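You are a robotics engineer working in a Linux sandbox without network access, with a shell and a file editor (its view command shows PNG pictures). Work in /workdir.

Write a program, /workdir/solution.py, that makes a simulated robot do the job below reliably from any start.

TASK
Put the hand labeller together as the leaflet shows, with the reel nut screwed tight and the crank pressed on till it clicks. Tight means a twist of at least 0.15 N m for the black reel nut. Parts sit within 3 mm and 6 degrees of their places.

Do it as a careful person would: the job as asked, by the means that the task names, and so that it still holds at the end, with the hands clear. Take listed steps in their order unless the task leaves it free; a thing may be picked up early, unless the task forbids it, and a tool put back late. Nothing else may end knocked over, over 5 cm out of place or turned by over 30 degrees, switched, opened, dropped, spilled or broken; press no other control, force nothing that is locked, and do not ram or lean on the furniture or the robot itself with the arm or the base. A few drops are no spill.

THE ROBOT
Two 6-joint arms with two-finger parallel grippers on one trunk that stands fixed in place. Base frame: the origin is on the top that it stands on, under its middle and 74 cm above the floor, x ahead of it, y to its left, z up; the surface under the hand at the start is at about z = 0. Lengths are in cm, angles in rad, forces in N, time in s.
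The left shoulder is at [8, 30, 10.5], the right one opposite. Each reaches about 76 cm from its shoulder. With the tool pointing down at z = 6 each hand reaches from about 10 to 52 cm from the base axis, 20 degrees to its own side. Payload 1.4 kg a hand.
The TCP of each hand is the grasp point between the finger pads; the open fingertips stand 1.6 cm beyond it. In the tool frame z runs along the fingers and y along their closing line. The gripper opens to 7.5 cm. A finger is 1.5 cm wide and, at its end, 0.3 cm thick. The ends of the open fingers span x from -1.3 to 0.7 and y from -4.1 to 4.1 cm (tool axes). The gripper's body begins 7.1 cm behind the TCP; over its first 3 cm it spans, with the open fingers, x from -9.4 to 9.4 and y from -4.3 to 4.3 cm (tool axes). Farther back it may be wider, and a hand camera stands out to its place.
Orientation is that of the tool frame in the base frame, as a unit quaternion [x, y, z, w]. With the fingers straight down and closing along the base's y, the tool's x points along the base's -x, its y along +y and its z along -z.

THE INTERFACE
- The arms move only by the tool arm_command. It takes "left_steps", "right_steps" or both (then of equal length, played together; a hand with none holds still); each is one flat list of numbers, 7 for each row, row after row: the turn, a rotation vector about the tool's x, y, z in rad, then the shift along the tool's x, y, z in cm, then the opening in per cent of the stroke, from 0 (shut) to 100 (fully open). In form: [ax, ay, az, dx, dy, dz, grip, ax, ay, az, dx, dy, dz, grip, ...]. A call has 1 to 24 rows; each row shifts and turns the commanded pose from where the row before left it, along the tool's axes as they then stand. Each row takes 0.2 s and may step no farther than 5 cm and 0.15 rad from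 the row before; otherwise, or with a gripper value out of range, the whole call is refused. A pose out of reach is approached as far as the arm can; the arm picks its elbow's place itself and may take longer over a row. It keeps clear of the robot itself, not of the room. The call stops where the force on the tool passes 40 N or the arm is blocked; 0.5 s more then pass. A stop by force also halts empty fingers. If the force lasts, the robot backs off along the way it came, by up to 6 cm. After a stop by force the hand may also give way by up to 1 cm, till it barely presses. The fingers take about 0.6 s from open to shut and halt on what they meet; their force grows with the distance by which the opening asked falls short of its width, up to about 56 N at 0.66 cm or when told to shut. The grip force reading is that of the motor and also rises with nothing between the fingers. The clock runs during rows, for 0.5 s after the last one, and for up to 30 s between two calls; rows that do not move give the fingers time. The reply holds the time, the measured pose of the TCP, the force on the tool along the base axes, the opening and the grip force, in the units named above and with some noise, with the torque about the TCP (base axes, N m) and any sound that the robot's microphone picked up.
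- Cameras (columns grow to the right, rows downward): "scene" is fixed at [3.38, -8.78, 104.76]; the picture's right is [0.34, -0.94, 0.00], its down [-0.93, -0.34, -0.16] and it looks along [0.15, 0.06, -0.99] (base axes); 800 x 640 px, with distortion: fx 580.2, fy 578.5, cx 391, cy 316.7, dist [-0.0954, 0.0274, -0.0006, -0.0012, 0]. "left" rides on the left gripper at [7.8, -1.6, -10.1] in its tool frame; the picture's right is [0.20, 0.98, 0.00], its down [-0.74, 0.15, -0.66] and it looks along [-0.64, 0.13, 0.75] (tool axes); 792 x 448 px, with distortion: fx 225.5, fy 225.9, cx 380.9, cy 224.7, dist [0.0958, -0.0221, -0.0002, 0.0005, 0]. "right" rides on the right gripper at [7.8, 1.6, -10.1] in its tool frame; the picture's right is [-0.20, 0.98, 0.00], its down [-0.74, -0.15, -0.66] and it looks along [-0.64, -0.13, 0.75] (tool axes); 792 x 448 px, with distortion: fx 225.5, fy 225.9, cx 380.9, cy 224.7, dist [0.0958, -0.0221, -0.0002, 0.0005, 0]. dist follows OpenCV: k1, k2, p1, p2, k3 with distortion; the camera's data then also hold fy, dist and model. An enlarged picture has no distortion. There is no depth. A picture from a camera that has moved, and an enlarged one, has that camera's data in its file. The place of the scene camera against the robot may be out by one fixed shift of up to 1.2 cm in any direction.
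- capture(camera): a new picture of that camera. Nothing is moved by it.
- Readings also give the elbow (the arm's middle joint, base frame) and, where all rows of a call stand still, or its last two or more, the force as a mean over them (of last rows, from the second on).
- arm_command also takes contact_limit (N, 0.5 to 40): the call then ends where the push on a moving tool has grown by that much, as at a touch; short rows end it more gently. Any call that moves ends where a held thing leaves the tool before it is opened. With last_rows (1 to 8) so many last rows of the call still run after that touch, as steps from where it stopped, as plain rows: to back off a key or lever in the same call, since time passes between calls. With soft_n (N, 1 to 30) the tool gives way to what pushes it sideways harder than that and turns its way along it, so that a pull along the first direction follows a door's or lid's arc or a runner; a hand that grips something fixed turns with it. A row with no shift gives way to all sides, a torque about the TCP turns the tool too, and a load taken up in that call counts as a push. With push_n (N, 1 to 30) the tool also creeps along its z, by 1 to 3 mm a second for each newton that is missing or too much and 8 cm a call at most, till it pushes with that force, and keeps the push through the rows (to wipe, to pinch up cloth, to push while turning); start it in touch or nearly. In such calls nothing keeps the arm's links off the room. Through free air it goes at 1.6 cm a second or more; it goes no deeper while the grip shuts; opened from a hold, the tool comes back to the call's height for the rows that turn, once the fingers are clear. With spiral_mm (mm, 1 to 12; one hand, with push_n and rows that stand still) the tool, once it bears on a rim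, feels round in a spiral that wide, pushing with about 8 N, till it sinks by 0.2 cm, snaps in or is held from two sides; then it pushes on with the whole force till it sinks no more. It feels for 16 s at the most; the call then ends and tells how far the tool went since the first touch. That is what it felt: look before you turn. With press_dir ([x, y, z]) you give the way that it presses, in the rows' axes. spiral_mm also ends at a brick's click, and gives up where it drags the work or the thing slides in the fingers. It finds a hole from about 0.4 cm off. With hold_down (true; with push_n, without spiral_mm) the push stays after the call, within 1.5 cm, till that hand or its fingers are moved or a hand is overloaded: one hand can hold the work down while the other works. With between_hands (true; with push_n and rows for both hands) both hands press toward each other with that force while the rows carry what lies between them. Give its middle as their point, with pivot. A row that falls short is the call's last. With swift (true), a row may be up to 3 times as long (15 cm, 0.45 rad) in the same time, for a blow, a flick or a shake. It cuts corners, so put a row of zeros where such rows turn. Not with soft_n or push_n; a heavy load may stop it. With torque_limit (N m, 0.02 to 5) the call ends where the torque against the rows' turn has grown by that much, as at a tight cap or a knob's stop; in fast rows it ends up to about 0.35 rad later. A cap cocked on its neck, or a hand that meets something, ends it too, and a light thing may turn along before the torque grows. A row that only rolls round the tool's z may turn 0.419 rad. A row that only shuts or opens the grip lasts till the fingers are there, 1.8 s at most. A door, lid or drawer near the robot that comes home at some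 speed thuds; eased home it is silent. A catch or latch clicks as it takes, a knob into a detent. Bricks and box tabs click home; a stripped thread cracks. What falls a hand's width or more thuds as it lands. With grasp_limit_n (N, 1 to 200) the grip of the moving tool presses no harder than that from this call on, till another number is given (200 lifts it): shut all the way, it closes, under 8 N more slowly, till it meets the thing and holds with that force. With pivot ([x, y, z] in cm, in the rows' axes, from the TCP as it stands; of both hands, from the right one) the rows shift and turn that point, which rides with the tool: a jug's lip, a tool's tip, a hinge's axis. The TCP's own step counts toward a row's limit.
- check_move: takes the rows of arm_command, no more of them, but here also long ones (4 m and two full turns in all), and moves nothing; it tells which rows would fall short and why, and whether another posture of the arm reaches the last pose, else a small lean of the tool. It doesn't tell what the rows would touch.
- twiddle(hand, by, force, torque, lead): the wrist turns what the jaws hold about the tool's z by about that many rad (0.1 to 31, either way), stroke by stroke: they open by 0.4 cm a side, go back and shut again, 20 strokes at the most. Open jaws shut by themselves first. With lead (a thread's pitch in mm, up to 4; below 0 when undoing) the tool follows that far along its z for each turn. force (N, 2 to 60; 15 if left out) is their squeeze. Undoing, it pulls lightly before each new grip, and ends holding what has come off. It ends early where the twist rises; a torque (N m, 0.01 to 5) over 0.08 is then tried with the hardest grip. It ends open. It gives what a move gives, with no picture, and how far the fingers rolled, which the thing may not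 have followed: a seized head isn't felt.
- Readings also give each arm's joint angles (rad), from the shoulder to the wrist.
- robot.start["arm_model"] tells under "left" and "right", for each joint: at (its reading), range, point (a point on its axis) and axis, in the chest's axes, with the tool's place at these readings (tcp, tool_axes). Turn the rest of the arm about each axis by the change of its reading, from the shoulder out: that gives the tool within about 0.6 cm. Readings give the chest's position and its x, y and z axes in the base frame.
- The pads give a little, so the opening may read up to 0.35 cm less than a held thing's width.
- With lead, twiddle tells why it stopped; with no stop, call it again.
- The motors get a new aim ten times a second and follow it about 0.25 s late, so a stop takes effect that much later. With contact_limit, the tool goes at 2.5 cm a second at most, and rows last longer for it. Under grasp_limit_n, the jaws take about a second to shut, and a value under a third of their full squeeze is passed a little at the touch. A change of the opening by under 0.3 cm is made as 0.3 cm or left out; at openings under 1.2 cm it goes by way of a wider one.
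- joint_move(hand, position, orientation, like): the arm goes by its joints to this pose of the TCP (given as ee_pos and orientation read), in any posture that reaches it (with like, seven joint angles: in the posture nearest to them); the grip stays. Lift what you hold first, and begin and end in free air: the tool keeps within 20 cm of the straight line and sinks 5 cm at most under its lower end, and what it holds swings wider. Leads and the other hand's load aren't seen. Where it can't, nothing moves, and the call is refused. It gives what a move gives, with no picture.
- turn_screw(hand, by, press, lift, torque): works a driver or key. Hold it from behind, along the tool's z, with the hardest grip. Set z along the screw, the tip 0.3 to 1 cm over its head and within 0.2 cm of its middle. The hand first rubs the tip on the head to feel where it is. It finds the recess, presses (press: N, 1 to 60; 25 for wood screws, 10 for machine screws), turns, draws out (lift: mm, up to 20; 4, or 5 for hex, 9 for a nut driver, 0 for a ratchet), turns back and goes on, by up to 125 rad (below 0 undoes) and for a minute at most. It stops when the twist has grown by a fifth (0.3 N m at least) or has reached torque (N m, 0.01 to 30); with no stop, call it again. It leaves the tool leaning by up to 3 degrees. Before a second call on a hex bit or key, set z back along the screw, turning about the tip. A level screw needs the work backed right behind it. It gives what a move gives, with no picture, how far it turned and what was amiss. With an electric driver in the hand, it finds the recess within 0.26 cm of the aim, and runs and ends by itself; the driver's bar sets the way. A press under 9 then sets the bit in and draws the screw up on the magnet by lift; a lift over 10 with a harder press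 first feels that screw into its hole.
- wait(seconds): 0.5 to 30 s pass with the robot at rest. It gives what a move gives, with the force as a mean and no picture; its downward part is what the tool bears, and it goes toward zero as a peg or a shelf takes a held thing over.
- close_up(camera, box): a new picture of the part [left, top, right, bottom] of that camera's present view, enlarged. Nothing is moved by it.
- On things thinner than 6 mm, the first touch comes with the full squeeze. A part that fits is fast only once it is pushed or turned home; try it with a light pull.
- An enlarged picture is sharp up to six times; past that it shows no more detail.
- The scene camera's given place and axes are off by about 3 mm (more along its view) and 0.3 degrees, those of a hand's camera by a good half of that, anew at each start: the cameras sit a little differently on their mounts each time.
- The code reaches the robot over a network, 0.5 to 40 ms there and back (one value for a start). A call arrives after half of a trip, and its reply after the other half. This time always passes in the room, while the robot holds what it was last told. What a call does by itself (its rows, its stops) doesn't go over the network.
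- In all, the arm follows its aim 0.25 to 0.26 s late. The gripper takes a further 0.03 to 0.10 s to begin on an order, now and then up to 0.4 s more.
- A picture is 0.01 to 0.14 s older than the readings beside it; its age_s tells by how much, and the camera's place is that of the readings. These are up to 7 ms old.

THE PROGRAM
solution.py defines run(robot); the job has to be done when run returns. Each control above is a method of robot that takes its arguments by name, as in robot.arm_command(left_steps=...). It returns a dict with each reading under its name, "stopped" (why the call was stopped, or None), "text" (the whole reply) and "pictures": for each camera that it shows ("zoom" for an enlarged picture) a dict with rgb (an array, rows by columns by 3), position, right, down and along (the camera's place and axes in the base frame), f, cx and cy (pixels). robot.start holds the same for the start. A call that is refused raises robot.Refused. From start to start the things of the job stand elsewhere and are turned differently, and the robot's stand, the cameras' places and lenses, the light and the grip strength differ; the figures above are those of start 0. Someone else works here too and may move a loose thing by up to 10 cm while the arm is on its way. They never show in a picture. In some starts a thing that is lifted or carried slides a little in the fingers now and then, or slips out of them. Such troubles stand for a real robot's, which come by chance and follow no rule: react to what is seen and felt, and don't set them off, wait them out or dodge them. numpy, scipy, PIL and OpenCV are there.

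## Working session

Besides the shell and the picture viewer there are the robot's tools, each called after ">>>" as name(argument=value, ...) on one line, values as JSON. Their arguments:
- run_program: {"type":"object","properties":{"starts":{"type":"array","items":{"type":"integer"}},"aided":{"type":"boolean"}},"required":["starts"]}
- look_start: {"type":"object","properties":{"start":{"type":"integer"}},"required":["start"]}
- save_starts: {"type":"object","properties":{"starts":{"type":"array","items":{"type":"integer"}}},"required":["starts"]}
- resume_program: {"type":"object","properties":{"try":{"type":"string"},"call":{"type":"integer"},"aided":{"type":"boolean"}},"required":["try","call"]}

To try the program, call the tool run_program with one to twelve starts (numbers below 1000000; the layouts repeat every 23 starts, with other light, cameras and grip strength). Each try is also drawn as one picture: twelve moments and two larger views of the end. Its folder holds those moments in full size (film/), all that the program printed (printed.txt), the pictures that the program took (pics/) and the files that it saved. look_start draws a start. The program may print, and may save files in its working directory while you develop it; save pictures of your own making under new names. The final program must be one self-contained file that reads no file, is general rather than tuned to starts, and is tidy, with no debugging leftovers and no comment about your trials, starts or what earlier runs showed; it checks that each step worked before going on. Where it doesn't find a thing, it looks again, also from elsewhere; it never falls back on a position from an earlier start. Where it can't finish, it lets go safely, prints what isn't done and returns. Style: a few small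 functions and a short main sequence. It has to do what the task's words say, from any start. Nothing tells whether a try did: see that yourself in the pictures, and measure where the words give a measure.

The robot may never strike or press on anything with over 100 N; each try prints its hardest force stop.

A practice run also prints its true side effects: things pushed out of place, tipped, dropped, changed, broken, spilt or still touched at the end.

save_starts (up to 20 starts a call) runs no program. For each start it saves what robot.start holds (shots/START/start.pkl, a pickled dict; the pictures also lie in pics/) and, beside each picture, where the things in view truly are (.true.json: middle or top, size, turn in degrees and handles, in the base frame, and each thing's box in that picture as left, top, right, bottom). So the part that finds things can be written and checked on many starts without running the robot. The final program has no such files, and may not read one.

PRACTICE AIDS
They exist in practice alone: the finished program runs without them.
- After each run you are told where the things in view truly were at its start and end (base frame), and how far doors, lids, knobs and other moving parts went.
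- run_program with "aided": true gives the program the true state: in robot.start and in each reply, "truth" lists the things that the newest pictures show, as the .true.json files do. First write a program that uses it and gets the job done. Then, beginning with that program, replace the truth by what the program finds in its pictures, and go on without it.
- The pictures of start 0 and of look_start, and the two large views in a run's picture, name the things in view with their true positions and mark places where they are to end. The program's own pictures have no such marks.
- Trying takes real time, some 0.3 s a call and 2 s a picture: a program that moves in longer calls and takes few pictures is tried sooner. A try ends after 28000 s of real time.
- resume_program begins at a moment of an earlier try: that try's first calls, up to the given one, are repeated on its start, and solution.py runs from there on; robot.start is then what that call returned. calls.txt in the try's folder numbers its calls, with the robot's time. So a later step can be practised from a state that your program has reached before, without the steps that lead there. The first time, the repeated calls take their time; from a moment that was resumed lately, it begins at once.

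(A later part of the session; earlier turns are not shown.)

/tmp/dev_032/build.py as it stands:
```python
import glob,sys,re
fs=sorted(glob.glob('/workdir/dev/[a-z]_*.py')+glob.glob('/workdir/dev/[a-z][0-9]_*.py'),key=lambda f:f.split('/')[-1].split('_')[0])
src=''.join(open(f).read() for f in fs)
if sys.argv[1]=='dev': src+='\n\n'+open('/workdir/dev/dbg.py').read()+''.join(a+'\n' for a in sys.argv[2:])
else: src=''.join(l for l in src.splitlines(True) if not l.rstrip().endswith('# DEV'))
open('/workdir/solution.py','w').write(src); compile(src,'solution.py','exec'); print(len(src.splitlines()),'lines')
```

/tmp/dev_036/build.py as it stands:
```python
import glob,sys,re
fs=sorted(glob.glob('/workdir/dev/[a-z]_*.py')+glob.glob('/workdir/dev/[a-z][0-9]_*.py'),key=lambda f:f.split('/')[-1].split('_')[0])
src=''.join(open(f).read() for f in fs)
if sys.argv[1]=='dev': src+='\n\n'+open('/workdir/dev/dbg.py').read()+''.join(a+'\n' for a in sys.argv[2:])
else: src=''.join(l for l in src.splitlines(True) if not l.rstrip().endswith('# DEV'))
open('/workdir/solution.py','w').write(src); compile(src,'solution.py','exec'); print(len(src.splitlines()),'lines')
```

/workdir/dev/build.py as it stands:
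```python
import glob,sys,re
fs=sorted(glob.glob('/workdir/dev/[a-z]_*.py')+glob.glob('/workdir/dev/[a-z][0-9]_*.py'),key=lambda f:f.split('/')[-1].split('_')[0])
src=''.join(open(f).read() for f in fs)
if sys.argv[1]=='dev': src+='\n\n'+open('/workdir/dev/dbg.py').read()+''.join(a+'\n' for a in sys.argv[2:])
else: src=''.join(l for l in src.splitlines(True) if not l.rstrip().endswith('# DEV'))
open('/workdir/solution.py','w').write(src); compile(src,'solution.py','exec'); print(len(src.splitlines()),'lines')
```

View /workdir/pics/s2.png

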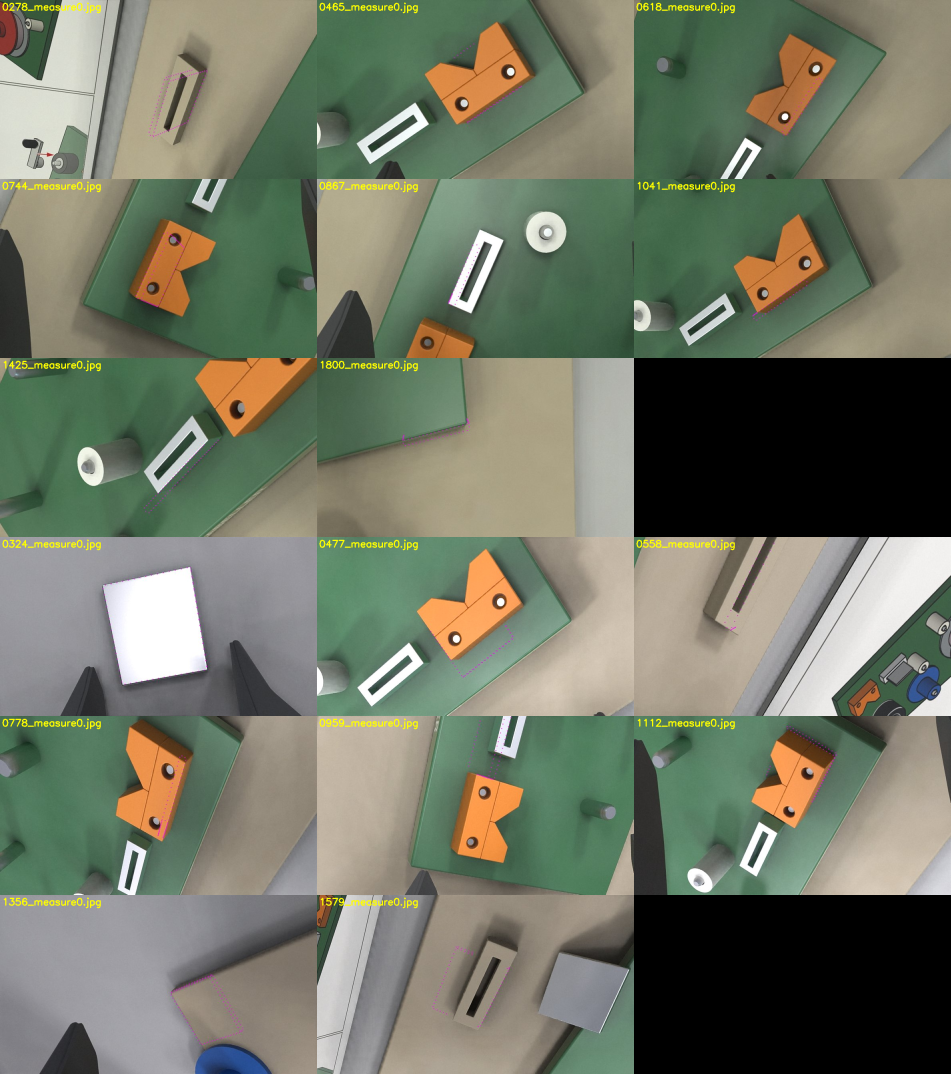

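```bash
cd /workdir; wc -l dev/*.py; ls
```

```text
    77 dev/a_geometry.py
   118 dev/b2_parts.py
    86 dev/b_shapes.py
    43 dev/ba.py
     6 dev/build.py
    99 dev/c_arm.py
     2 dev/core.py
   196 dev/d_vision.py
   139 dev/dbg.py
   146 dev/e_finding.py
    17 dev/ed.py
   189 dev/f_arm.py
    21 dev/fit_arm_error.py
    42 dev/fit_finger.py
    43 dev/fit_parts.py
   170 dev/g_bench.py
   125 dev/h_travel.py
   120 dev/i_survey.py
   143 dev/j_plan.py
   239 dev/k_steps.py
   119 dev/l_finish.py
    66 dev/lib0.py
    20 dev/lib1.py
    77 dev/m_main.py
    28 dev/plan_test.py
    21 dev/sheet.py
    11 dev/show.py
    21 dev/summ.py
    15 dev/surv.py
  2399 total
dev
fallback_026.py
pics
runs
shots
solution.py
start0
tab.py
```

```bash
cd /workdir; cat dev/i_survey.py
```

```text
# ---------------------------------------------------------------- finding the loose parts

SEARCH_ORDER = (COVER, SPOOL, NEST, HUB, ROLL, DRUM, NUT, CRANK, ROLLER, PLATE)


def search(bench, kind, chart, look, thorough=False):
    """The likeliest part of a kind in a chart, each spot seen enlarged by look; None if there is none."""
    known = bench.loose + [Thing(thing.kind, bench.base @ thing.at) for thing in bench.fitted if not thorough or thing.kind is kind]
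    taken = [(place(thing.at, s.middle), s.half[:2].max() + 0.6) for thing in known for s in thing.kind.shape]
    taken += [(place(bench.board @ PLATE_STAND, (0, 0, 1)), 2.3)] if kind is PLATE else [(place(bench.base, (*SLOT, 2)), 2.6)]
    taken = [(middle, radius / (1 + thorough)) for middle, radius in taken]
    taken += [(thing.middle, 1.5) for thing in bench.mistaken if thing.kind is kind and bench.failures(kind, thing.middle) > 1]
    spoken_for = np.array([thing.middle for thing in known] + [middle for middle, _ in taken])
    best, least = None, 0.25 if thorough else 0.38
    for spot in chart.spots(kind, taken, 8 if kind is PLATE else 4):
        view = look(around(spot, kind.radius + 3))
        found = identify(view, kind, spot, bench.ground(spot), kind.rests + kind.tumbles * thorough, 1.3)[0]
        rating = found.score * min(1.0, 0.5 + chart.agreement(kind, found.at)) * np.clip(found.merit / (4 * kind.radius), 0, 1)
        middle = place(found.at, kind.middle)
        note("  spot", kind.name, spot[:2], f"score {found.score:.2f} merit {found.merit:.0f} rating {rating:.2f} tilt {angle_between(found.at[:3, 2], Z) / DEG:.0f}", true_near(kind, middle))  # DEV
        if rating > least and norm(spoken_for - middle, axis=1).min() > 1.2:
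            doubtful = rating < 0.55 or look != bench.look or bench.failures(kind, middle) > 0
            best, least = Thing(kind, bench.supported(view, kind, found.at), doubtful), rating
            picture("find", [view], [(kind.shape, found.at)])  # DEV
        if least > 0.68:
            break
    note("search", kind.name, f"{least:.2f}", best and fmt(best.at), best and true_near(kind, best.middle))  # DEV
    return best


def plate_in_holder(bench, chart):
    """The peel plate, if it stands in its holder."""
    stand = bench.board @ PLATE_STAND
    view = bench.look(around(place(stand, PLATE.middle), 4)).behind([(BOARD[1:], bench.board, 0.1)])
    found = best_fit([view], PLATE.shape, [stand], spread(0.03, (0.4, 0.4, 0.15)), (0.3, 0.15, 0.1), jitters=30)
    note("plate", round(found.score, 2), fmt(inv(stand) @ found.at), true_near(PLATE, place(found.at, PLATE.middle)))  # DEV
    picture("plate", [view], [(PLATE.shape, found.at)])  # DEV
    touched = chart.changed[chart.cells(place(stand, PLATE.filling))].mean() > 0.3
    note("changed", chart.changed[chart.cells(place(stand, PLATE.filling))].mean())  # DEV
    return Thing(PLATE, found.at, touched) if found.score > (0.52 if touched else 0.3) else None


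def update(bench):
    """Forget the loose parts that the scene camera shows to be gone, and add the missing ones that it shows."""
    chart = bench.survey()
    for thing in list(bench.loose):
        if thing.kind is not PLATE and chart.shows(thing.middle) and chart.agreement(thing.kind, thing.at) < 0.2:
            note("gone", thing.kind.name)  # DEV
            bench.loose.remove(thing)
    for kind in SEARCH_ORDER:
        for _ in range(bench.missing(kind)):
            found = kind is PLATE and plate_in_holder(bench, chart) or search(bench, kind, chart, bench.look)
            bench.loose += [found] if found else []


def look_at(arm, kind, at, margin=1.0):
    return arm.look(around(place(at, kind.middle), kind.radius + margin))


def measure(bench, views, thing, guess, rests=(), drift=0.05, least=0.33):
    """Set a loose part's pose by the hand's views of it: near the guess and lying flat, unless they clearly show
    it tilted or in another of these rests."""
    kind, spot, fits = thing.kind, place(guess, thing.kind.shape[0].middle), []
    others = identify(views[0], kind, spot, bench.ground(spot), rests, 2.2)[:1 + len(rests) // 6]
    hiding = [(bench.machine()[int(bench.ground(spot) > BOARD_TOP):], bench.base, 0.1), (BOARD[1:], bench.board, 0.1)]
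    views = [view.behind(hiding + [(other.kind.shape, other.at, 0.3) for other in bench.loose if other is not thing]) for view in views]
    for at in [guess] + [other.at for other in others]:
        flat = laid_flat(kind, at, bench.ground(place(at, kind.middle)))
        plain = track(views, kind, flat, spread((0.012, 0.012, 0.1), (0.4, 0.4, 0.18)), drift)
        free = track(views, kind, at, spread(0.12, 0.4, at[:3, :3] @ kind.middle), drift)
        for found in (plain, free):
            found.discount(bench.sunk(kind, found.at, thing))
        fits.append(likelier(plain, free))
        note("measure", kind.name, f"flat {plain.score:.2f} free {free.score:.2f} seen {fits[-1].seen:.0f} sunk {bench.sunk(kind, fits[-1].at, thing):.2f}", place(fits[-1].at, kind.middle).round(2), "free-flat", gap(plain.at, free.at).round(2), true_near(kind, place(fits[-1].at, kind.middle)))  # DEV
    found = ranked(fits, 0.3)[0]
    if found is not fits[0]: note("OTHER REST")  # DEV
    picture("measure", views[-1:], [(kind.shape, found.at)])  # DEV
    if found.score > least:
        thing.at = found.at
    return found.score > least


def inspect(bench, thing):
    """Look at a doubtful part from near by and from two sides, and put its pose right or strike it off."""
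    kind = thing.kind
    views = [look_at(arm, kind, thing.at, 2) for arm in stations(bench, thing.middle, 2)]
    thing.doubtful = False
    if views and not measure(bench, views, thing, thing.at, kind.rests + kind.tumbles, 0.25, 0.53 if kind is PLATE else 0.35):
        bench.strike_off(thing)
        bench.mistaken.append(thing)


def searches(bench, kind):
    """Look for a part from one place after the other, and then all over again more thoroughly; pauses after each."""
    yield
    for thorough in (False, True):
        for _ in clear_views(bench, 3):
            update(bench)
            if thorough and not bench.known(kind):
                yield search(bench, kind, bench.survey(), bench.look, True)
            yield
        if kind is PLATE:  # standing in a slot, it hardly shows from above
            yield from (Thing(kind, at, True) for at in (bench.base @ pose((*SLOT, BASE_TOP)), bench.board @ PLATE_STAND))
        for x, y in itertools.product((20, 40), (-36, -12, 12, 36)):
            for arm in stations(bench, np.array([x, y, 6.0]), 1):
                yield search(bench, kind, bench.chart(arm.look()).balanced(bench.board, bench.base), arm.look, thorough)


def locate(bench, kind):
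    """The loose parts of a kind, with no doubt left; one is looked for if none is known."""
    for found in searches(bench, kind):
        bench.loose += [found] if found else []
        for thing in [thing for thing in bench.loose if thing.doubtful]:
            inspect(bench, thing)
        if bench.known(kind):
            return bench.known(kind)
    bench.mistaken.clear()
    raise Trouble(f"the {kind.name} isn't to be found")
```

```bash
cd /workdir; python3 dev/build.py dev; head -c 600 solution.py; wc -l solution.py; cp -r dev /tmp/dev_041
```

```text
2045 lines
import contextlib
import copy
import functools
import itertools
import re

import cv2
import numpy as np
from numpy.linalg import inv, norm
from scipy.ndimage import median_filter
from scipy.optimize import least_squares
from scipy.spatial import ConvexHull
from scipy.spatial.transform import Rotation

# ---------------------------------------------------------------- poses (4 x 4, cm and rad)

X, Y, Z = np.eye(3)
DEG = np.pi / 180
RANDOM = np.random.default_rng(1)


def pose(at=(0, 0, 0), turn=(0, 0, 0)):
    """Pose(s) from a place and a rotation vector."""
    at, turn = np.broadcast_arrays2045 solution.py
```

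>>> run_program(starts=[35,36,37,38,39,40])

```text
start 35: the program ran to its end; ended at 659 s after 464 calls; force stops 0; side effects: none; picture: runs/041_start35/film.png
truly, at the start (base frame, cm): labeller base middle [33.0, -2.0, 4.3], turned -90.0 degrees; grey reel hub middle [47.8, 26.8, 2.1], turned 29.0 degrees; ampoule label roll middle [36.0, 17.9, 1.9], turned 41.0 degrees; red reel cover middle [17.2, 5.2, 1.2], turned 123.0 degrees; white guide roller middle [8.0, 15.1, 1.4], turned -167.0 degrees; white guide roller middle [26.7, -24.6, 2.2], turned -127.0 degrees; steel peel plate middle [46.0, -8.0, 2.5], turned -90.0 degrees; blue take-up spool middle [41.1, -30.2, 2.3], turned 167.0 degrees; black drive drum middle [45.8, -19.0, 2.8], turned -5.0 degrees; orange ampoule nest middle [13.9, -16.1, 0.8], turned 17.0 degrees; black reel nut middle [47.3, 3.5, 1.5], turned -160.0 degrees; crank middle [31.9, -32.6, 1.8], turned -62.0 degrees; labeller work board middle [35.0, -2.0, 1.0], turned -90.0 degrees; labeller leaflet middle [62.0, -5.0, 13.3], turned -91.0 degrees
truly, at the end (base frame, cm): labeller base middle [33.0, -2.0, 4.3], turned -90.0 degrees; grey reel hub middle [34.2, 5.8, 3.6], turned -15.0 degrees; ampoule label roll middle [34.3, 5.8, 3.7], turned 13.0 degrees; red reel cover middle [34.2, 5.8, 5.6], turned 167.0 degrees; white guide roller middle [27.8, 1.6, 3.7], turned -137.0 degrees; white guide roller middle [31.2, -2.4, 3.7], turned -80.0 degrees; steel peel plate middle [29.0, -5.6, 4.0], turned -90.0 degrees; blue take-up spool middle [37.2, -2.0, 3.8], turned -149.0 degrees; black drive drum middle [36.0, -8.8, 4.3], turned 94.0 degrees; orange ampoule nest middle [29.0, -11.2, 3.1], turned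 -90.0 degrees; black reel nut middle [34.2, 5.8, 6.9], turned -11.0 degrees; crank middle [36.0, -10.6, 7.1], turned -91.0 degrees

start 36: the program ran to its end; ended at 818 s after 677 calls; force stops 0; side effects: none; picture: runs/041_start36/film.png
truly, at the start (base frame, cm): labeller base middle [33.0, -7.0, 4.3], turned -90.0 degrees; grey reel hub middle [48.3, 23.3, 2.1], turned 34.0 degrees; ampoule label roll middle [34.5, 11.5, 1.9], turned -90.0 degrees; red reel cover middle [26.1, 26.8, 1.4], turned 172.0 degrees; white guide roller middle [9.9, 6.8, 1.4], turned 21.0 degrees; white guide roller middle [20.7, -27.4, 2.2], turned -123.0 degrees; steel peel plate middle [46.0, -13.0, 2.5], turned -90.0 degrees; blue take-up spool middle [50.7, -41.2, 2.0], turned 44.0 degrees; black drive drum middle [45.2, -20.3, 2.8], turned 26.0 degrees; orange ampoule nest middle [27.7, -35.9, 1.6], turned 89.0 degrees; black reel nut middle [47.8, 6.4, 1.5], turned -49.0 degrees; crank middle [32.3, -26.7, 1.8], turned 170.0 degrees; labeller work board middle [35.0, -7.0, 1.0], turned -90.0 degrees; labeller leaflet middle [62.4, -7.4, 13.3], turned -91.0 degrees; red tape gun middle [24.9, 68.5, 2.9], turned 0.0 degrees
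truly, at the end (base frame, cm): labeller base middle [33.0, -7.0, 4.3], turned -90.0 degrees; grey reel hub middle [34.2, 0.8, 3.6], turned 4.0 degrees; ampoule label roll middle [34.3, 0.7, 3.7], turned -103.0 degrees; red reel cover middle [34.2, 0.8, 5.6], turned 111.0 degrees; white guide roller middle [31.2, -7.4, 3.7], turned -25.0 degrees; white guide roller middle [27.8, -3.4, 3.7], turned -49.0 degrees; steel peel plate middle [29.0, -10.6, 4.0], turned -90.0 degrees; blue take-up spool middle [37.2, -7.0, 3.8], turned 94.0 degrees; black drive drum middle [36.0, -13.8, 4.3], turned -76.0 degrees; orange ampoule nest middle [29.0, -16.2, 3.1], turned -90.0 degrees; black reel nut middle [34.2, 0.8, 6.9], turned 162.0 degrees; crank middle [36.0, -15.6, 7.1], turned -91.0 degrees

start 37: the program ran to its end; ended at 783 s after 580 calls; force stops 0; side effects: none; picture: runs/041_start37/film.png
truly, at the start (base frame, cm): labeller base middle [32.6, -12.7, 4.3], turned -89.0 degrees; grey reel hub middle [47.8, 15.6, 2.1], turned 4.0 degrees; ampoule label roll middle [42.0, 5.7, 1.9], turned -158.0 degrees; red reel cover middle [17.3, 17.2, 1.3], turned 136.0 degrees; white guide roller middle [12.3, -2.6, 1.4], turned -36.0 degrees; white guide roller middle [11.8, -8.8, 1.4], turned -23.0 degrees; steel peel plate middle [45.7, -18.5, 2.5], turned -89.0 degrees; blue take-up spool middle [47.5, -40.8, 2.3], turned 38.0 degrees; black drive drum middle [46.8, -25.4, 2.8], turned -71.0 degrees; orange ampoule nest middle [23.4, -36.6, 1.6], turned -156.0 degrees; black reel nut middle [49.2, 5.1, 1.5], turned -97.0 degrees; crank middle [32.1, -44.9, 1.8], turned 1.0 degrees; labeller work board middle [34.6, -12.7, 1.0], turned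 -89.0 degrees; labeller leaflet middle [62.5, -12.0, 13.3], turned -90.0 degrees; red tape gun middle [24.9, 63.5, 2.9], turned 0.0 degrees
truly, at the end (base frame, cm): labeller base middle [32.6, -12.7, 4.3], turned -89.0 degrees; grey reel hub middle [33.6, -4.9, 3.6], turned -28.0 degrees; ampoule label roll middle [33.6, -4.9, 3.7], turned -173.0 degrees; red reel cover middle [33.6, -4.9, 5.6], turned 78.0 degrees; white guide roller middle [27.3, -9.2, 3.7], turned -79.0 degrees; white guide roller middle [30.8, -13.1, 3.7], turned -69.0 degrees; steel peel plate middle [28.7, -16.4, 4.0], turned 91.0 degrees; blue take-up spool middle [36.8, -12.6, 3.8], turned 83.0 degrees; black drive drum middle [35.7, -19.4, 4.3], turned 157.0 degrees; orange ampoule nest middle [28.7, -22.0, 3.1], turned -89.0 degrees; black reel nut middle [33.6, -4.9, 6.9], turned 44.0 degrees; crank middle [35.8, -21.2, 7.1], turned -88.0 degrees; labeller work board middle [34.6, -12.7, 1.0], turned -89.0 degrees
Trouble: the white roller isn't where it was

start 38: the program ran to its end; ended at 690 s after 489 calls; force stops 0; side effects: none; picture: runs/041_start38/film.png
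truly, at the start (base frame, cm): labeller base middle [33.0, 8.0, 4.3], turned -90.0 degrees; grey reel hub middle [45.9, 34.7, 2.1], turned -66.0 degrees; ampoule label roll middle [34.5, 26.5, 1.9], turned -90.0 degrees; red reel cover middle [21.7, 34.5, 1.5], turned -21.0 degrees; white guide roller middle [12.3, 2.4, 1.4], turned 108.0 degrees; white guide roller middle [10.4, -18.7, 1.4], turned -105.0 degrees; steel peel plate middle [46.0, 2.0, 2.5], turned -90.0 degrees; blue take-up spool middle [48.9, -19.6, 2.3], turned -126.0 degrees; black drive drum middle [48.5, -10.2, 2.8], turned -7.0 degrees; orange ampoule nest middle [13.8, -9.4, 0.8], turned 157.0 degrees; black reel nut middle [45.3, 22.6, 1.5], turned 31.0 degrees; crank middle [31.3, -14.5, 1.8], turned 50.0 degrees; labeller work board middle [35.0, 8.0, 1.0], turned -90.0 degrees; labeller leaflet middle [62.5, 8.0, 13.3], turned -90.0 degrees
truly, at the end (base frame, cm): labeller base middle [33.0, 8.0, 4.3], turned -90.0 degrees; grey reel hub middle [34.2, 15.8, 3.6], turned -110.0 degrees; ampoule label roll middle [34.2, 15.8, 3.7], turned -91.0 degrees; red reel cover middle [34.2, 15.8, 5.6], turned -113.0 degrees; white guide roller middle [31.2, 7.6, 3.7], turned 180.0 degrees; white guide roller middle [27.8, 11.6, 3.7], turned 179.0 degrees; steel peel plate middle [29.0, 4.4, 4.0], turned -90.0 degrees; blue take-up spool middle [37.2, 8.0, 3.8], turned -99.0 degrees; black drive drum middle [36.0, 1.1, 4.3], turned 151.0 degrees; orange ampoule nest middle [29.0, -1.2, 3.1], turned -90.0 degrees; black reel nut middle [34.2, 15.8, 6.9], turned 91.0 degrees; crank middle [36.0, -0.6, 7.1], turned -91.0 degrees

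start 39: the program ran to its end; ended at 822 s after 715 calls; force stops 0; side effects: none; picture: runs/041_start39/film.png
truly, at the start (base frame, cm): labeller base middle [28.0, -2.0, 4.3], turned -90.0 degrees; grey reel hub middle [44.5, 28.7, 2.1], turned 64.0 degrees; ampoule label roll middle [41.3, 7.8, 1.9], turned -178.0 degrees; red reel cover middle [25.5, 29.4, 1.5], turned 20.0 degrees; white guide roller middle [13.6, 15.7, 0.9], turned 87.0 degrees; white guide roller middle [10.5, 2.5, 1.4], turned -61.0 degrees; steel peel plate middle [41.0, -8.0, 2.5], turned -90.0 degrees; blue take-up spool middle [45.6, -34.6, 2.1], turned -71.0 degrees; black drive drum middle [42.0, -16.5, 2.8], turned -115.0 degrees; orange ampoule nest middle [16.8, -4.5, 1.6], turned 111.0 degrees; black reel nut middle [31.3, 17.9, 1.5], turned 47.0 degrees; crank middle [27.3, -35.7, 1.5], turned -160.0 degrees; labeller work board middle [30.0, -2.0, 1.0], turned -90.0 degrees; labeller leaflet middle [56.8, 0.0, 13.3], turned -90.0 degrees
truly, at the end (base frame, cm): labeller base middle [28.0, -2.0, 4.3], turned -90.0 degrees; grey reel hub middle [29.2, 5.8, 3.6], turned 23.0 degrees; ampoule label roll middle [29.2, 5.8, 3.7], turned 165.0 degrees; red reel cover middle [29.2, 5.8, 5.6], turned -43.0 degrees; white guide roller middle [22.8, 1.6, 3.7], turned -76.0 degrees; white guide roller middle [26.2, -2.4, 3.7], turned -78.0 degrees; steel peel plate middle [24.0, -5.6, 4.0], turned -90.0 degrees; blue take-up spool middle [32.2, -2.0, 3.8], turned -27.0 degrees; black drive drum middle [31.0, -8.8, 4.3], turned 138.0 degrees; orange ampoule nest middle [24.0, -11.2, 3.1], turned -90.0 degrees; black reel nut middle [29.2, 5.8, 6.9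], turned -75.0 degrees; crank middle [30.9, -10.5, 7.1], turned -91.0 degrees

start 40: the program ran to its end; ended at 883 s after 804 calls; force stops 0; side effects: none; picture: runs/041_start40/film.png
truly, at the start (base frame, cm): labeller base middle [33.0, 8.0, 4.3], turned -90.0 degrees; grey reel hub middle [48.3, 37.2, 2.1], turned 176.0 degrees; ampoule label roll middle [34.5, 26.5, 1.9], turned -90.0 degrees; red reel cover middle [14.5, 6.2, 0.7], turned -51.0 degrees; white guide roller middle [13.3, 29.5, 1.4], turned -113.0 degrees; white guide roller middle [17.3, -2.8, 1.4], turned 53.0 degrees; steel peel plate middle [46.0, 2.0, 2.5], turned -90.0 degrees; blue take-up spool middle [47.5, -17.1, 2.3], turned -114.0 degrees; black drive drum middle [48.4, 20.3, 2.8], turned 114.0 degrees; orange ampoule nest middle [29.2, -20.3, 1.6], turned -145.0 degrees; black reel nut middle [46.7, 28.9, 1.5], turned 34.0 degrees; crank middle [37.7, -16.0, 1.8], turned 112.0 degrees; labeller work board middle [35.0, 8.0, 1.0], turned -90.0 degrees; labeller leaflet middle [62.5, 8.0, 13.3], turned -90.0 degrees
truly, at the end (base frame, cm): labeller base middle [33.0, 8.0, 4.3], turned -90.0 degrees; grey reel hub middle [34.2, 15.8, 3.6], turned 131.0 degrees; ampoule label roll middle [34.2, 15.8, 3.7], turned -148.0 degrees; red reel cover middle [34.2, 15.8, 5.6], turned -9.0 degrees; white guide roller middle [27.8, 11.6, 3.7], turned -83.0 degrees; white guide roller middle [31.2, 7.6, 3.7], turned 129.0 degrees; steel peel plate middle [29.0, 4.4, 4.0], turned -90.0 degrees; blue take-up spool middle [37.2, 8.0, 3.8], turned -86.0 degrees; black drive drum middle [36.0, 1.2, 4.3], turned -132.0 degrees; orange ampoule nest middle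 [29.0, -1.2, 3.1], turned -90.0 degrees; black reel nut middle [34.2, 15.8, 6.9], turned -72.0 degrees; crank middle [36.0, -0.6, 7.1], turned -92.0 degrees
Trouble: the label roll slipped out of the fingers
```

```bash
cd /workdir; python3 dev/summ.py 041 | cut -c1-220 | head -70; cat dev/a_geometry.py dev/b_shapes.py dev/b2_parts.py
```

```text
041_start35 [463 t654 r1153  | 49 roller 1.0r l10...D.85 | 73 roller 1.0l l0...d.83 | 100 nest 3.2r l10...D.80 | 128 plate 1.8r l20...ddDD.60 | 155 hub 1.1l l10...D.74 | 188 roll 1.1l l10...d.80 | 209 cover 1.0l l10...D.
041_start36 [675 t811 r1403  | 57 roller 1.1r l10...D.82 | 80 roller 1.2r l10...D.81 | 134 nest 7.5r l0 HALT..d | 149 nest 1.4r l0...d.78 | 171 plate 2.1r l20...DD.60 | 196 hub 1.5l l20...dd.70 | 220 roll 1.4l l10...D.78
041_start37 [579 t778 r1284  | 53 roller 1.0r l10<rest> [55 the white roller isn't where it was] | 72 roller 1.0r l10...D.84 | 92 roller 1.1r l10...D.85 | 134 nest 1.4r l0...D.79 | 154 plate 2.1r l0...DD.78 | 179 hub 1.5
041_start38 [488 t688 r1178  | 63 roller 0.9l l0...d.82 | 89 roller 2.6r l20...D.85 | 115 nest 1.6l l0.F.dd.79 | 142 plate 1.9l l20...ddDD.73 | 173 hub 1.1l l10...D.67 | 195 roll 1.0l l0...dD.78 | 219 cover 1.1l l0...D.7
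041_start39 [714 t817 r1398  | 72 roller 1.1r l10F..D.82 | 256 roller 12.2l l82 HALT..d | 277 roller 6.3l l45...D.85 | 303 nest 2.6l l0...D.75 | 326 plate 1.7r l10...ddddddddDD.66 | 369 hub 1.3l l10...D.71 | 403 roll 1.3
041_start40 [803 t878 r1512  | 73 roller 1.1l l10...d.83 | 111 roller 7.9l l30...D.79 | 138 nest 1.8r l0...D.79 | 163 plate 2.5l l30FF.Dd.65 | 193 hub 1.4l l10...D.68 | 219 roll 1.2l l10. [230 the label roll slipped out 
import contextlib
import copy
import functools
import itertools
import re

import cv2
import numpy as np
from numpy.linalg import inv, norm
from scipy.ndimage import median_filter
from scipy.optimize import least_squares
from scipy.spatial import ConvexHull
from scipy.spatial.transform import Rotation

# ---------------------------------------------------------------- poses (4 x 4, cm and rad)

X, Y, Z = np.eye(3)
DEG = np.pi / 180
RANDOM = np.random.default_rng(1)


def pose(at=(0, 0, 0), turn=(0, 0, 0)):
    """Pose(s) from a place and a rotation vector."""
    at, turn = np.broadcast_arrays(np.array(at, float), np.array(turn, float))
    out = np.zeros(at.shape[:-1] + (4, 4))
    out[..., :3, :3] = Rotation.from_rotvec(turn.reshape(-1, 3).copy()).as_matrix().reshape(at.shape + (3,))
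    out[..., :3, 3], out[..., 3, 3] = at, 1
    return out


def frame(x, y, z, at):
    out = np.eye(4)
    out[:3] = np.column_stack([x, y, z, at])
    return out


def spin(axis, angle):
    return pose(turn=np.multiply.outer(angle, axis))


def turn_of(p):
    return Rotation.from_matrix(p[..., :3, :3]).as_rotvec()


def place(p, points):
    """Points carried by a pose."""
    return np.asarray(points) @ np.swapaxes(p[..., :3, :3], -1, -2) + (p[:3, 3] if p.ndim == 2 else p[..., None, :3, 3])


def nudge(p, step):
    """A pose turned about its own origin by step[:3] and shifted by step[3:], both along the outer axes."""
    out = pose(turn=step[:3]) @ p
    out[:3, 3] = p[:3, 3] + step[3:]
    return out


def gap(start, goal):
    """The step that nudges start onto goal."""
    return np.r_[turn_of(goal @ inv(start)), goal[:3, 3] - start[:3, 3]]


def unit(v):
    return v / np.maximum(norm(v, axis=-1, keepdims=True), 1e-9)


def angle_between(a, b):
    return np.arctan2(norm(np.cross(a, b), axis=-1), np.sum(a * b, axis=-1))


def levelled(p, height):
    """A pose with the same place and heading seen from above, but upright and at this height."""
    return pose((*p[:2, 3], height), np.arctan2(p[1, 0], p[0, 0]) * Z)


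def within(p, points, half_x, half_y):
    """Which points lie over a level rectangle about a pose."""
    return (np.abs((points[..., :2] - p[:2, 3]) @ p[:2, :2]) < (half_x, half_y)).all(-1)


# ---------------------------------------------------------------- shapes

class Solid:
    """A convex body; its edges count by weight in a fit. An inner one stands for a bore or a mark on another."""

    def __init__(self, points, weight=1.0, inner=False):
        self.points, self.weight, self.inner = np.array(points, float), weight, inner
        hull = ConvexHull(self.points)
        self.planes = np.unique(hull.equations.round(5), axis=0)
        face, corner = np.nonzero(hull.neighbors > np.arange(len(hull.simplices))[:, None])
        normals = hull.equations[np.stack([face, hull.neighbors[face, corner]], 1), :3]
        ends = np.stack([hull.simplices[face, (corner + k) % 3] for k in (1, 2)], 1)
        bend = angle_between(normals[:, 0], normals[:, 1])
        self.ends, self.normals, self.sharp = ends[bend > 0.01], normals[bend > 0.01], bend[bend > 0.01] > 50 * DEG
        self.middle = (self.points.min(0) + self.points.max(0)) / 2
        self.half, self.radius = np.ptp(self.points, axis=0) / 2, norm(self.points - self.middle, axis=1).max()

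    def outline(self, eye, spacing):
        """Evenly spread points, with their directions, on the edges that show from eye."""
        facing = np.einsum("eki,ei->ek", self.normals, eye - self.points[self.ends[:, 0]]) > 0.05
        ends = self.ends[(facing[:, 0] != facing[:, 1]) | (facing.all(1) & self.sharp)]
        start, span = self.points[ends[:, 0]], self.points[ends[:, 1]] - self.points[ends[:, 0]]
        length = norm(span, axis=1)
        count = np.floor(length / spacing + np.arange(len(ends)) * 0.618 % 1).astype(int)
        edge = np.repeat(np.arange(len(ends)), count)
        share = (np.arange(len(edge)) - (np.cumsum(count) - count)[edge] + 0.5) / count[edge]
        self.last = ends[edge], share  # DEV
        return start[edge] + share[:, None] * span[edge], unit(span[edge])

    def hides(self, points, eye, margin):
        """Which points lie behind this body, grown by margin, as seen from eye."""
        rays = eye - points
        near = norm(np.cross(self.middle - points, unit(rays)), axis=1) < self.radius + margin
        out = np.zeros(len(points), bool)
        depth = points[near] @ self.planes[:, :3].T + self.planes[:, 3] - margin
        rate = rays[near] @ self.planes[:, :3].T
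        cross = -depth / np.where(np.abs(rate) < 1e-9, 1e-9, rate)
        out[near] = np.where(rate < 0, cross, 0).max(1, initial=0) < np.where(rate >= 0, cross, 1).min(1, initial=1)
        return out

    def distance(self, points):
        return (points @ self.planes[:, :3].T + self.planes[:, 3]).max(-1)


def lathe(profile, at=(0, 0), sides=40, **looks):
    """A body of revolution about z from (radius, height) pairs."""
    a = np.arange(sides) * 2 * np.pi / sides
    return Solid([(at[0] + r * c, at[1] + r * s, z) for r, z in profile for c, s in zip(np.cos(a), np.sin(a))], **looks)


def drum(radius, low, high, at=(0, 0), **looks):
    return lathe([(radius, low), (radius, high)], at, **looks)


def bore(radius, low, high, at=(0, 0)):
    return drum(radius, low, high, at, inner=True)


def prism(corners, low, high, **looks):
    return Solid([(x, y, z) for z in (low, high) for x, y in corners], **looks)


def box(xs, ys, zs, rounding=0.0, **looks):
    corners = np.array(list(itertools.product(xs, ys, zs)), float)
    if not rounding:
        return Solid(corners, **looks)
    outward = np.sign(corners - corners.mean(0))
    ball = unit(np.array([d for d in itertools.product(range(4), repeat=3) if sum(d) == 3], float))
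    return Solid((corners[:, None] + rounding * outward[:, None] * (ball - 1)).reshape(-1, 3), **looks)


def moved(shape, at):
    return [Solid(place(at, solid.points), solid.weight, solid.inner) for solid in shape]


def gaps(balls, bodies, far=3.0):
    """The least distance, up to far, from balls (x, y, z, radius) to each solid of bodies (shape, pose)."""
    balls, out = balls.reshape(-1, 4), []
    for shape, at in bodies:
        local = place(inv(at), balls[:, :3])
        for solid in (s for s in shape if not s.inner):
            near = (np.abs(local - solid.middle) < solid.half + balls[:, 3:] + far).all(1)
            out.append((solid.distance(local[near]) - balls[near, 3]).min(initial=far))
    return np.array(out)


# ---------------------------------------------------------------- the labeller, its board and the leaflet

def pin(at, radius, top):
    return lathe([(radius, 1.2), (radius, top - 0.35), (radius - 0.12, top)], at, sides=20, weight=2.0)


def flanged(radius, thickness, boss, height, hole):
    return [drum(radius, 0, thickness), drum(boss, thickness, height), bore(hole, 0, height)]


def rounded(radius, low, high, rounding, at):
    corner = [(rounding * (1 - np.sin(a)), rounding * (1 - np.cos(a))) for a in np.linspace(0, np.pi / 2, 4)]
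    return lathe([(radius - r, z) for r, rise in corner for z in (low + rise, high - rise)], at, sides=24)


def flip(height):
    return pose((0, 0, height), np.pi * X)


BOARD_TOP, BASE_FOOT, BASE_TOP = 0.8, 1.1, 1.2
SPINDLE, DRUM_PIN, SPOOL_PIN, SLOT = (-7.8, 1.2), (6.8, 3.0), (0.0, 4.2), (3.6, -4.0)
ROLLER_PINS, NEST_PINS = ((0.4, -1.8), (-3.6, -5.2)), ((7.8, -4.8), (10.6, -4.8))
PLATE_STAND = pose((6, 11, BOARD_TOP))
SPINS = spin(Z, np.arange(24) * 15 * DEG)
ONLY = np.eye(4)[None]

BOARD = [box((-33, 33), (-15, 15), (0, BOARD_TOP)), box((3.8, 8.2), (10.2, 11.8), (BOARD_TOP, 1.6)),
         box((26.35, 27.15), (-1.5, 0.5), (BOARD_TOP, 2.0))]
BASE = [box((-13, 13), (-7.5, 7.5), (0, BASE_TOP), 0.15), drum(0.5, BASE_TOP, 4.9, SPINDLE, sides=20, weight=2.0),
        lathe([(0.4, 4.9), (0.4, 6.25), (0.28, 6.6)], SPINDLE, sides=20, weight=2.0), pin(DRUM_PIN, 0.5, 3.9),
        pin(SPOOL_PIN, 0.4, 4.5), *(pin(at, 0.3, 4.4) for at in ROLLER_PINS), *(pin(at, 0.3, 2.5) for at in NEST_PINS),
        box((1.6, 5.6), (-4.65, -3.35), (BASE_TOP, 2.27), weight=2.0),
        box((2.05, 5.15), (-4.2, -3.8), (BASE_TOP, 2.27), weight=2.0, inner=True)]
LEAFLET = [Solid([(x, y, z) for x in (-21, 21) for y, z in ((-9.8, 0.15), (5.4, 26.5), (5.7, 26.35), (-9.5, 0))]),
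           Solid([(x, y, z) for x in (-20, 20) for y, z in ((-9, 0), (5.7, 25.5), (9.7, 0))], weight=0)]
SURROUNDINGS = [box((57, 90), (-70, 70), (0, 90)), box((-90, -60), (-70, 70), (0, 25))]


class Kind:
    """What is known of a kind of part, in its own frame (origin under its middle, z up as it is fitted).

    colour is that of the first solid; the best of its grips comes first;
    rests are the turns (degrees about x and y) in which it can lie; twins are the poses that look alike.
    """

    def __init__(self, name, shape, colour, grips, rests, twins=SPINS):
        self.name, self.shape, self.colour, self.grips, self.twins = name, shape, np.array(colour, float), grips, twins
        self.points = np.vstack([solid.points for solid in shape if not solid.inner])
        self.middle = (self.points.min(0) + self.points.max(0)) / 2
        self.radius = norm(self.points - self.middle, axis=1).max()
        self.round = len(twins) >= len(SPINS)
        self.rests = [self.resting(x, y) for x, y in rests]
        self.tumbles = [self.resting(x, y) for x in range(0, 181 if self.round else 360, 26)
                        for y in ([0] if self.round else range(-78, 79, 26)) if x % 52 == 0 or abs(y) < 60]
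        grid = np.stack(np.meshgrid(*(np.arange(low + 0.1, high, 0.3) for low, high in
                                      zip(self.points.min(0), self.points.max(0)))), -1).reshape(-1, 3)
        inside = [np.any([solid.distance(grid) < 0 for solid in shape if solid.inner == inner], 0) for inner in (False, True)]
        self.filling = grid[inside[0] & ~inside[1]]

    def resting(self, about_x, about_y):
        """The pose in which the part, turned by so many degrees, lies over the origin."""
        turn = spin(X, about_x * DEG) @ spin(Y, about_y * DEG)
        return pose(-np.r_[place(turn, self.middle)[:2], place(turn, self.points)[:, 2].min()]) @ turn


def grip(point, width, headings=(0,), depths=(1.0, 1.3), tilt=0):
    """A point to take between the pads, the width there, and the hand's headings (degrees, about the part's z
    tilted so many degrees about its y) and distances from it."""
    return pose(point, tilt * DEG * Y), width, headings, depths


def either_way_up(twins, height):
    return np.concatenate([twins, flip(height) @ twins])


ROLLER = Kind("white roller", [drum(0.9, 0, 2.8), bore(0.33, 0, 2.8)], (245, 240, 215),
              [grip((0, 0, 1.6), 1.8)], [(0, 0), (90, 0)], either_way_up(SPINS, 2.8))
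NEST = Kind("orange nest",
            [box((-2.2, 2.2), (-1.45, -0.05), (0, 1.6)), *(bore(0.35, 0, 1.6, (x, -0.75)) for x in (-1.4, 1.4)),
             *(prism([(0, -0.05), (0, 0.2), (1.2 * s, 1.45), (2.2 * s, 1.45), (2.2 * s, -0.05)], 0, 1.6) for s in (-1, 1))],
            (212, 126, 58), [grip((0, -0.2, 0.95), 4.4, [90, 270])], [(0, 0), (90, 0), (-90, 0), (0, 90), (0, -90)],
            np.array([np.eye(4), pose((0, 0, 1.6), np.pi * Y)]))
PLATE = Kind("peel plate", [box((-1.5, 1.5), (-0.15, 0.15), (0, 3.4))], (170, 170, 160),
             [grip((0, 0, 2.5), 0.3), grip((0, 0, 2.7), 3.0, [90], (1.55, 1.85, 2.1)),
              grip((0.6, 0, 1.7), 3.4, [90], (1.55, 1.85), 90)], [(90, 0)], either_way_up(SPINS[::12], 3.4))
PLATE.tumbles = [PLATE.resting(x, y) for x in (18, 42, 66) for y in (0, 45, 90, 135)]
HUB = Kind("grey hub", flanged(4.2, 0.3, 1.2, 2.6, 0.53), (140, 141, 133),
           [grip((0, 0, 1.6), 2.4)], [(0, 0), (142.5, 0), (180, 0)])
ROLL = Kind("label roll", [drum(2.9, 0, 2.2), bore(1.45, 0, 2.2), bore(1.25, 0, 2.2)], (232, 222, 180),
            [grip((0, 0, 1.15), 5.8)], [(0, 0), (90, 0)], either_way_up(SPINS, 2.2))
COVER = Kind("red cover", flanged(4.2, 0.26, 1.2, 1.4, 0.53), (190, 88, 76),
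             [grip((0, 0, 1.15), 2.4)], [(0, 0), (180, 0)])
NUT = Kind("black nut", [drum(1.3, 0.18, 1.3), drum(0.8, 0, 0.18), bore(0.433, 0, 1.3)], (60, 60, 56),
           [grip((0, 0, 0.9), 2.6)], [(0, 0), (90, 0), (180, 0)])
SPOOL = Kind("blue spool", flanged(2.6, 0.3, 1.1, 2.9, 0.43), (49, 80, 127),
             [grip((0, 0, 1.8), 2.2)], [(0, 0), (120, 0), (180, 0)])
DRUM = Kind("black drum", [drum(2.2, 0.1, 2.7), drum(1.2, 0, 2.8), lathe([(0.5, 2.8), (0.5, 3.65), (0.38, 4.0)], sides=20)],
            (51, 51, 47), [grip((0, 0, 3.5), 1.0), grip((0, 0, 1.5), 4.4)], [(0, 0), (90, 0), (144, 0)])
CRANK = Kind("crank", [rounded(0.8, 1.8, 4.0, 0.3, (3.8, 0)), box((-1.1, 4.6), (-0.85, 0.85), (1.2, 1.7), 0.15),
                       drum(1.1, 0, 1.2), bore(0.53, 0, 1.2)], (55, 55, 52),
             [grip((0, 0, 0.85), 2.2, [0, 180]), grip((1.75, 0, 1.4), 5.7, [90, 270]), grip((3.8, 0, 3.0), 1.6, range(0, 360, 30))], [(94, 0), (-94, 0), (0, 0)], ONLY)
WOOD, GREEN, TABLE = np.array([(160, 145, 115), (82, 117, 80), (188, 184, 168)], float)


class Step:
    """A step of the leaflet: the part, its seat in the base's frame, and how far above that it meets what takes it."""

    def __init__(self, kind, over, height, entry):
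        self.kind, self.seat, self.travel = kind, pose((*over, height)), entry - height


JOB = [*(Step(ROLLER, at, BASE_TOP, 4.4) for at in ROLLER_PINS), Step(NEST, (9.2, -4.05), BASE_TOP, 2.5),
       Step(PLATE, SLOT, BASE_TOP, 2.27), Step(HUB, SPINDLE, BASE_TOP, 6.6), Step(ROLL, SPINDLE, 1.5, 3.8),
       Step(COVER, SPINDLE, 3.8, 6.6), Step(NUT, SPINDLE, 5.95, 6.6), Step(SPOOL, SPOOL_PIN, BASE_TOP, 4.5),
       Step(DRUM, DRUM_PIN, BASE_TOP, 3.9), Step(CRANK, DRUM_PIN, 4.1, 5.2)]
NUT_SEAT, CRANK_SEAT = pose((*SPINDLE, 5.2)), pose((*DRUM_PIN, 4.0))
```

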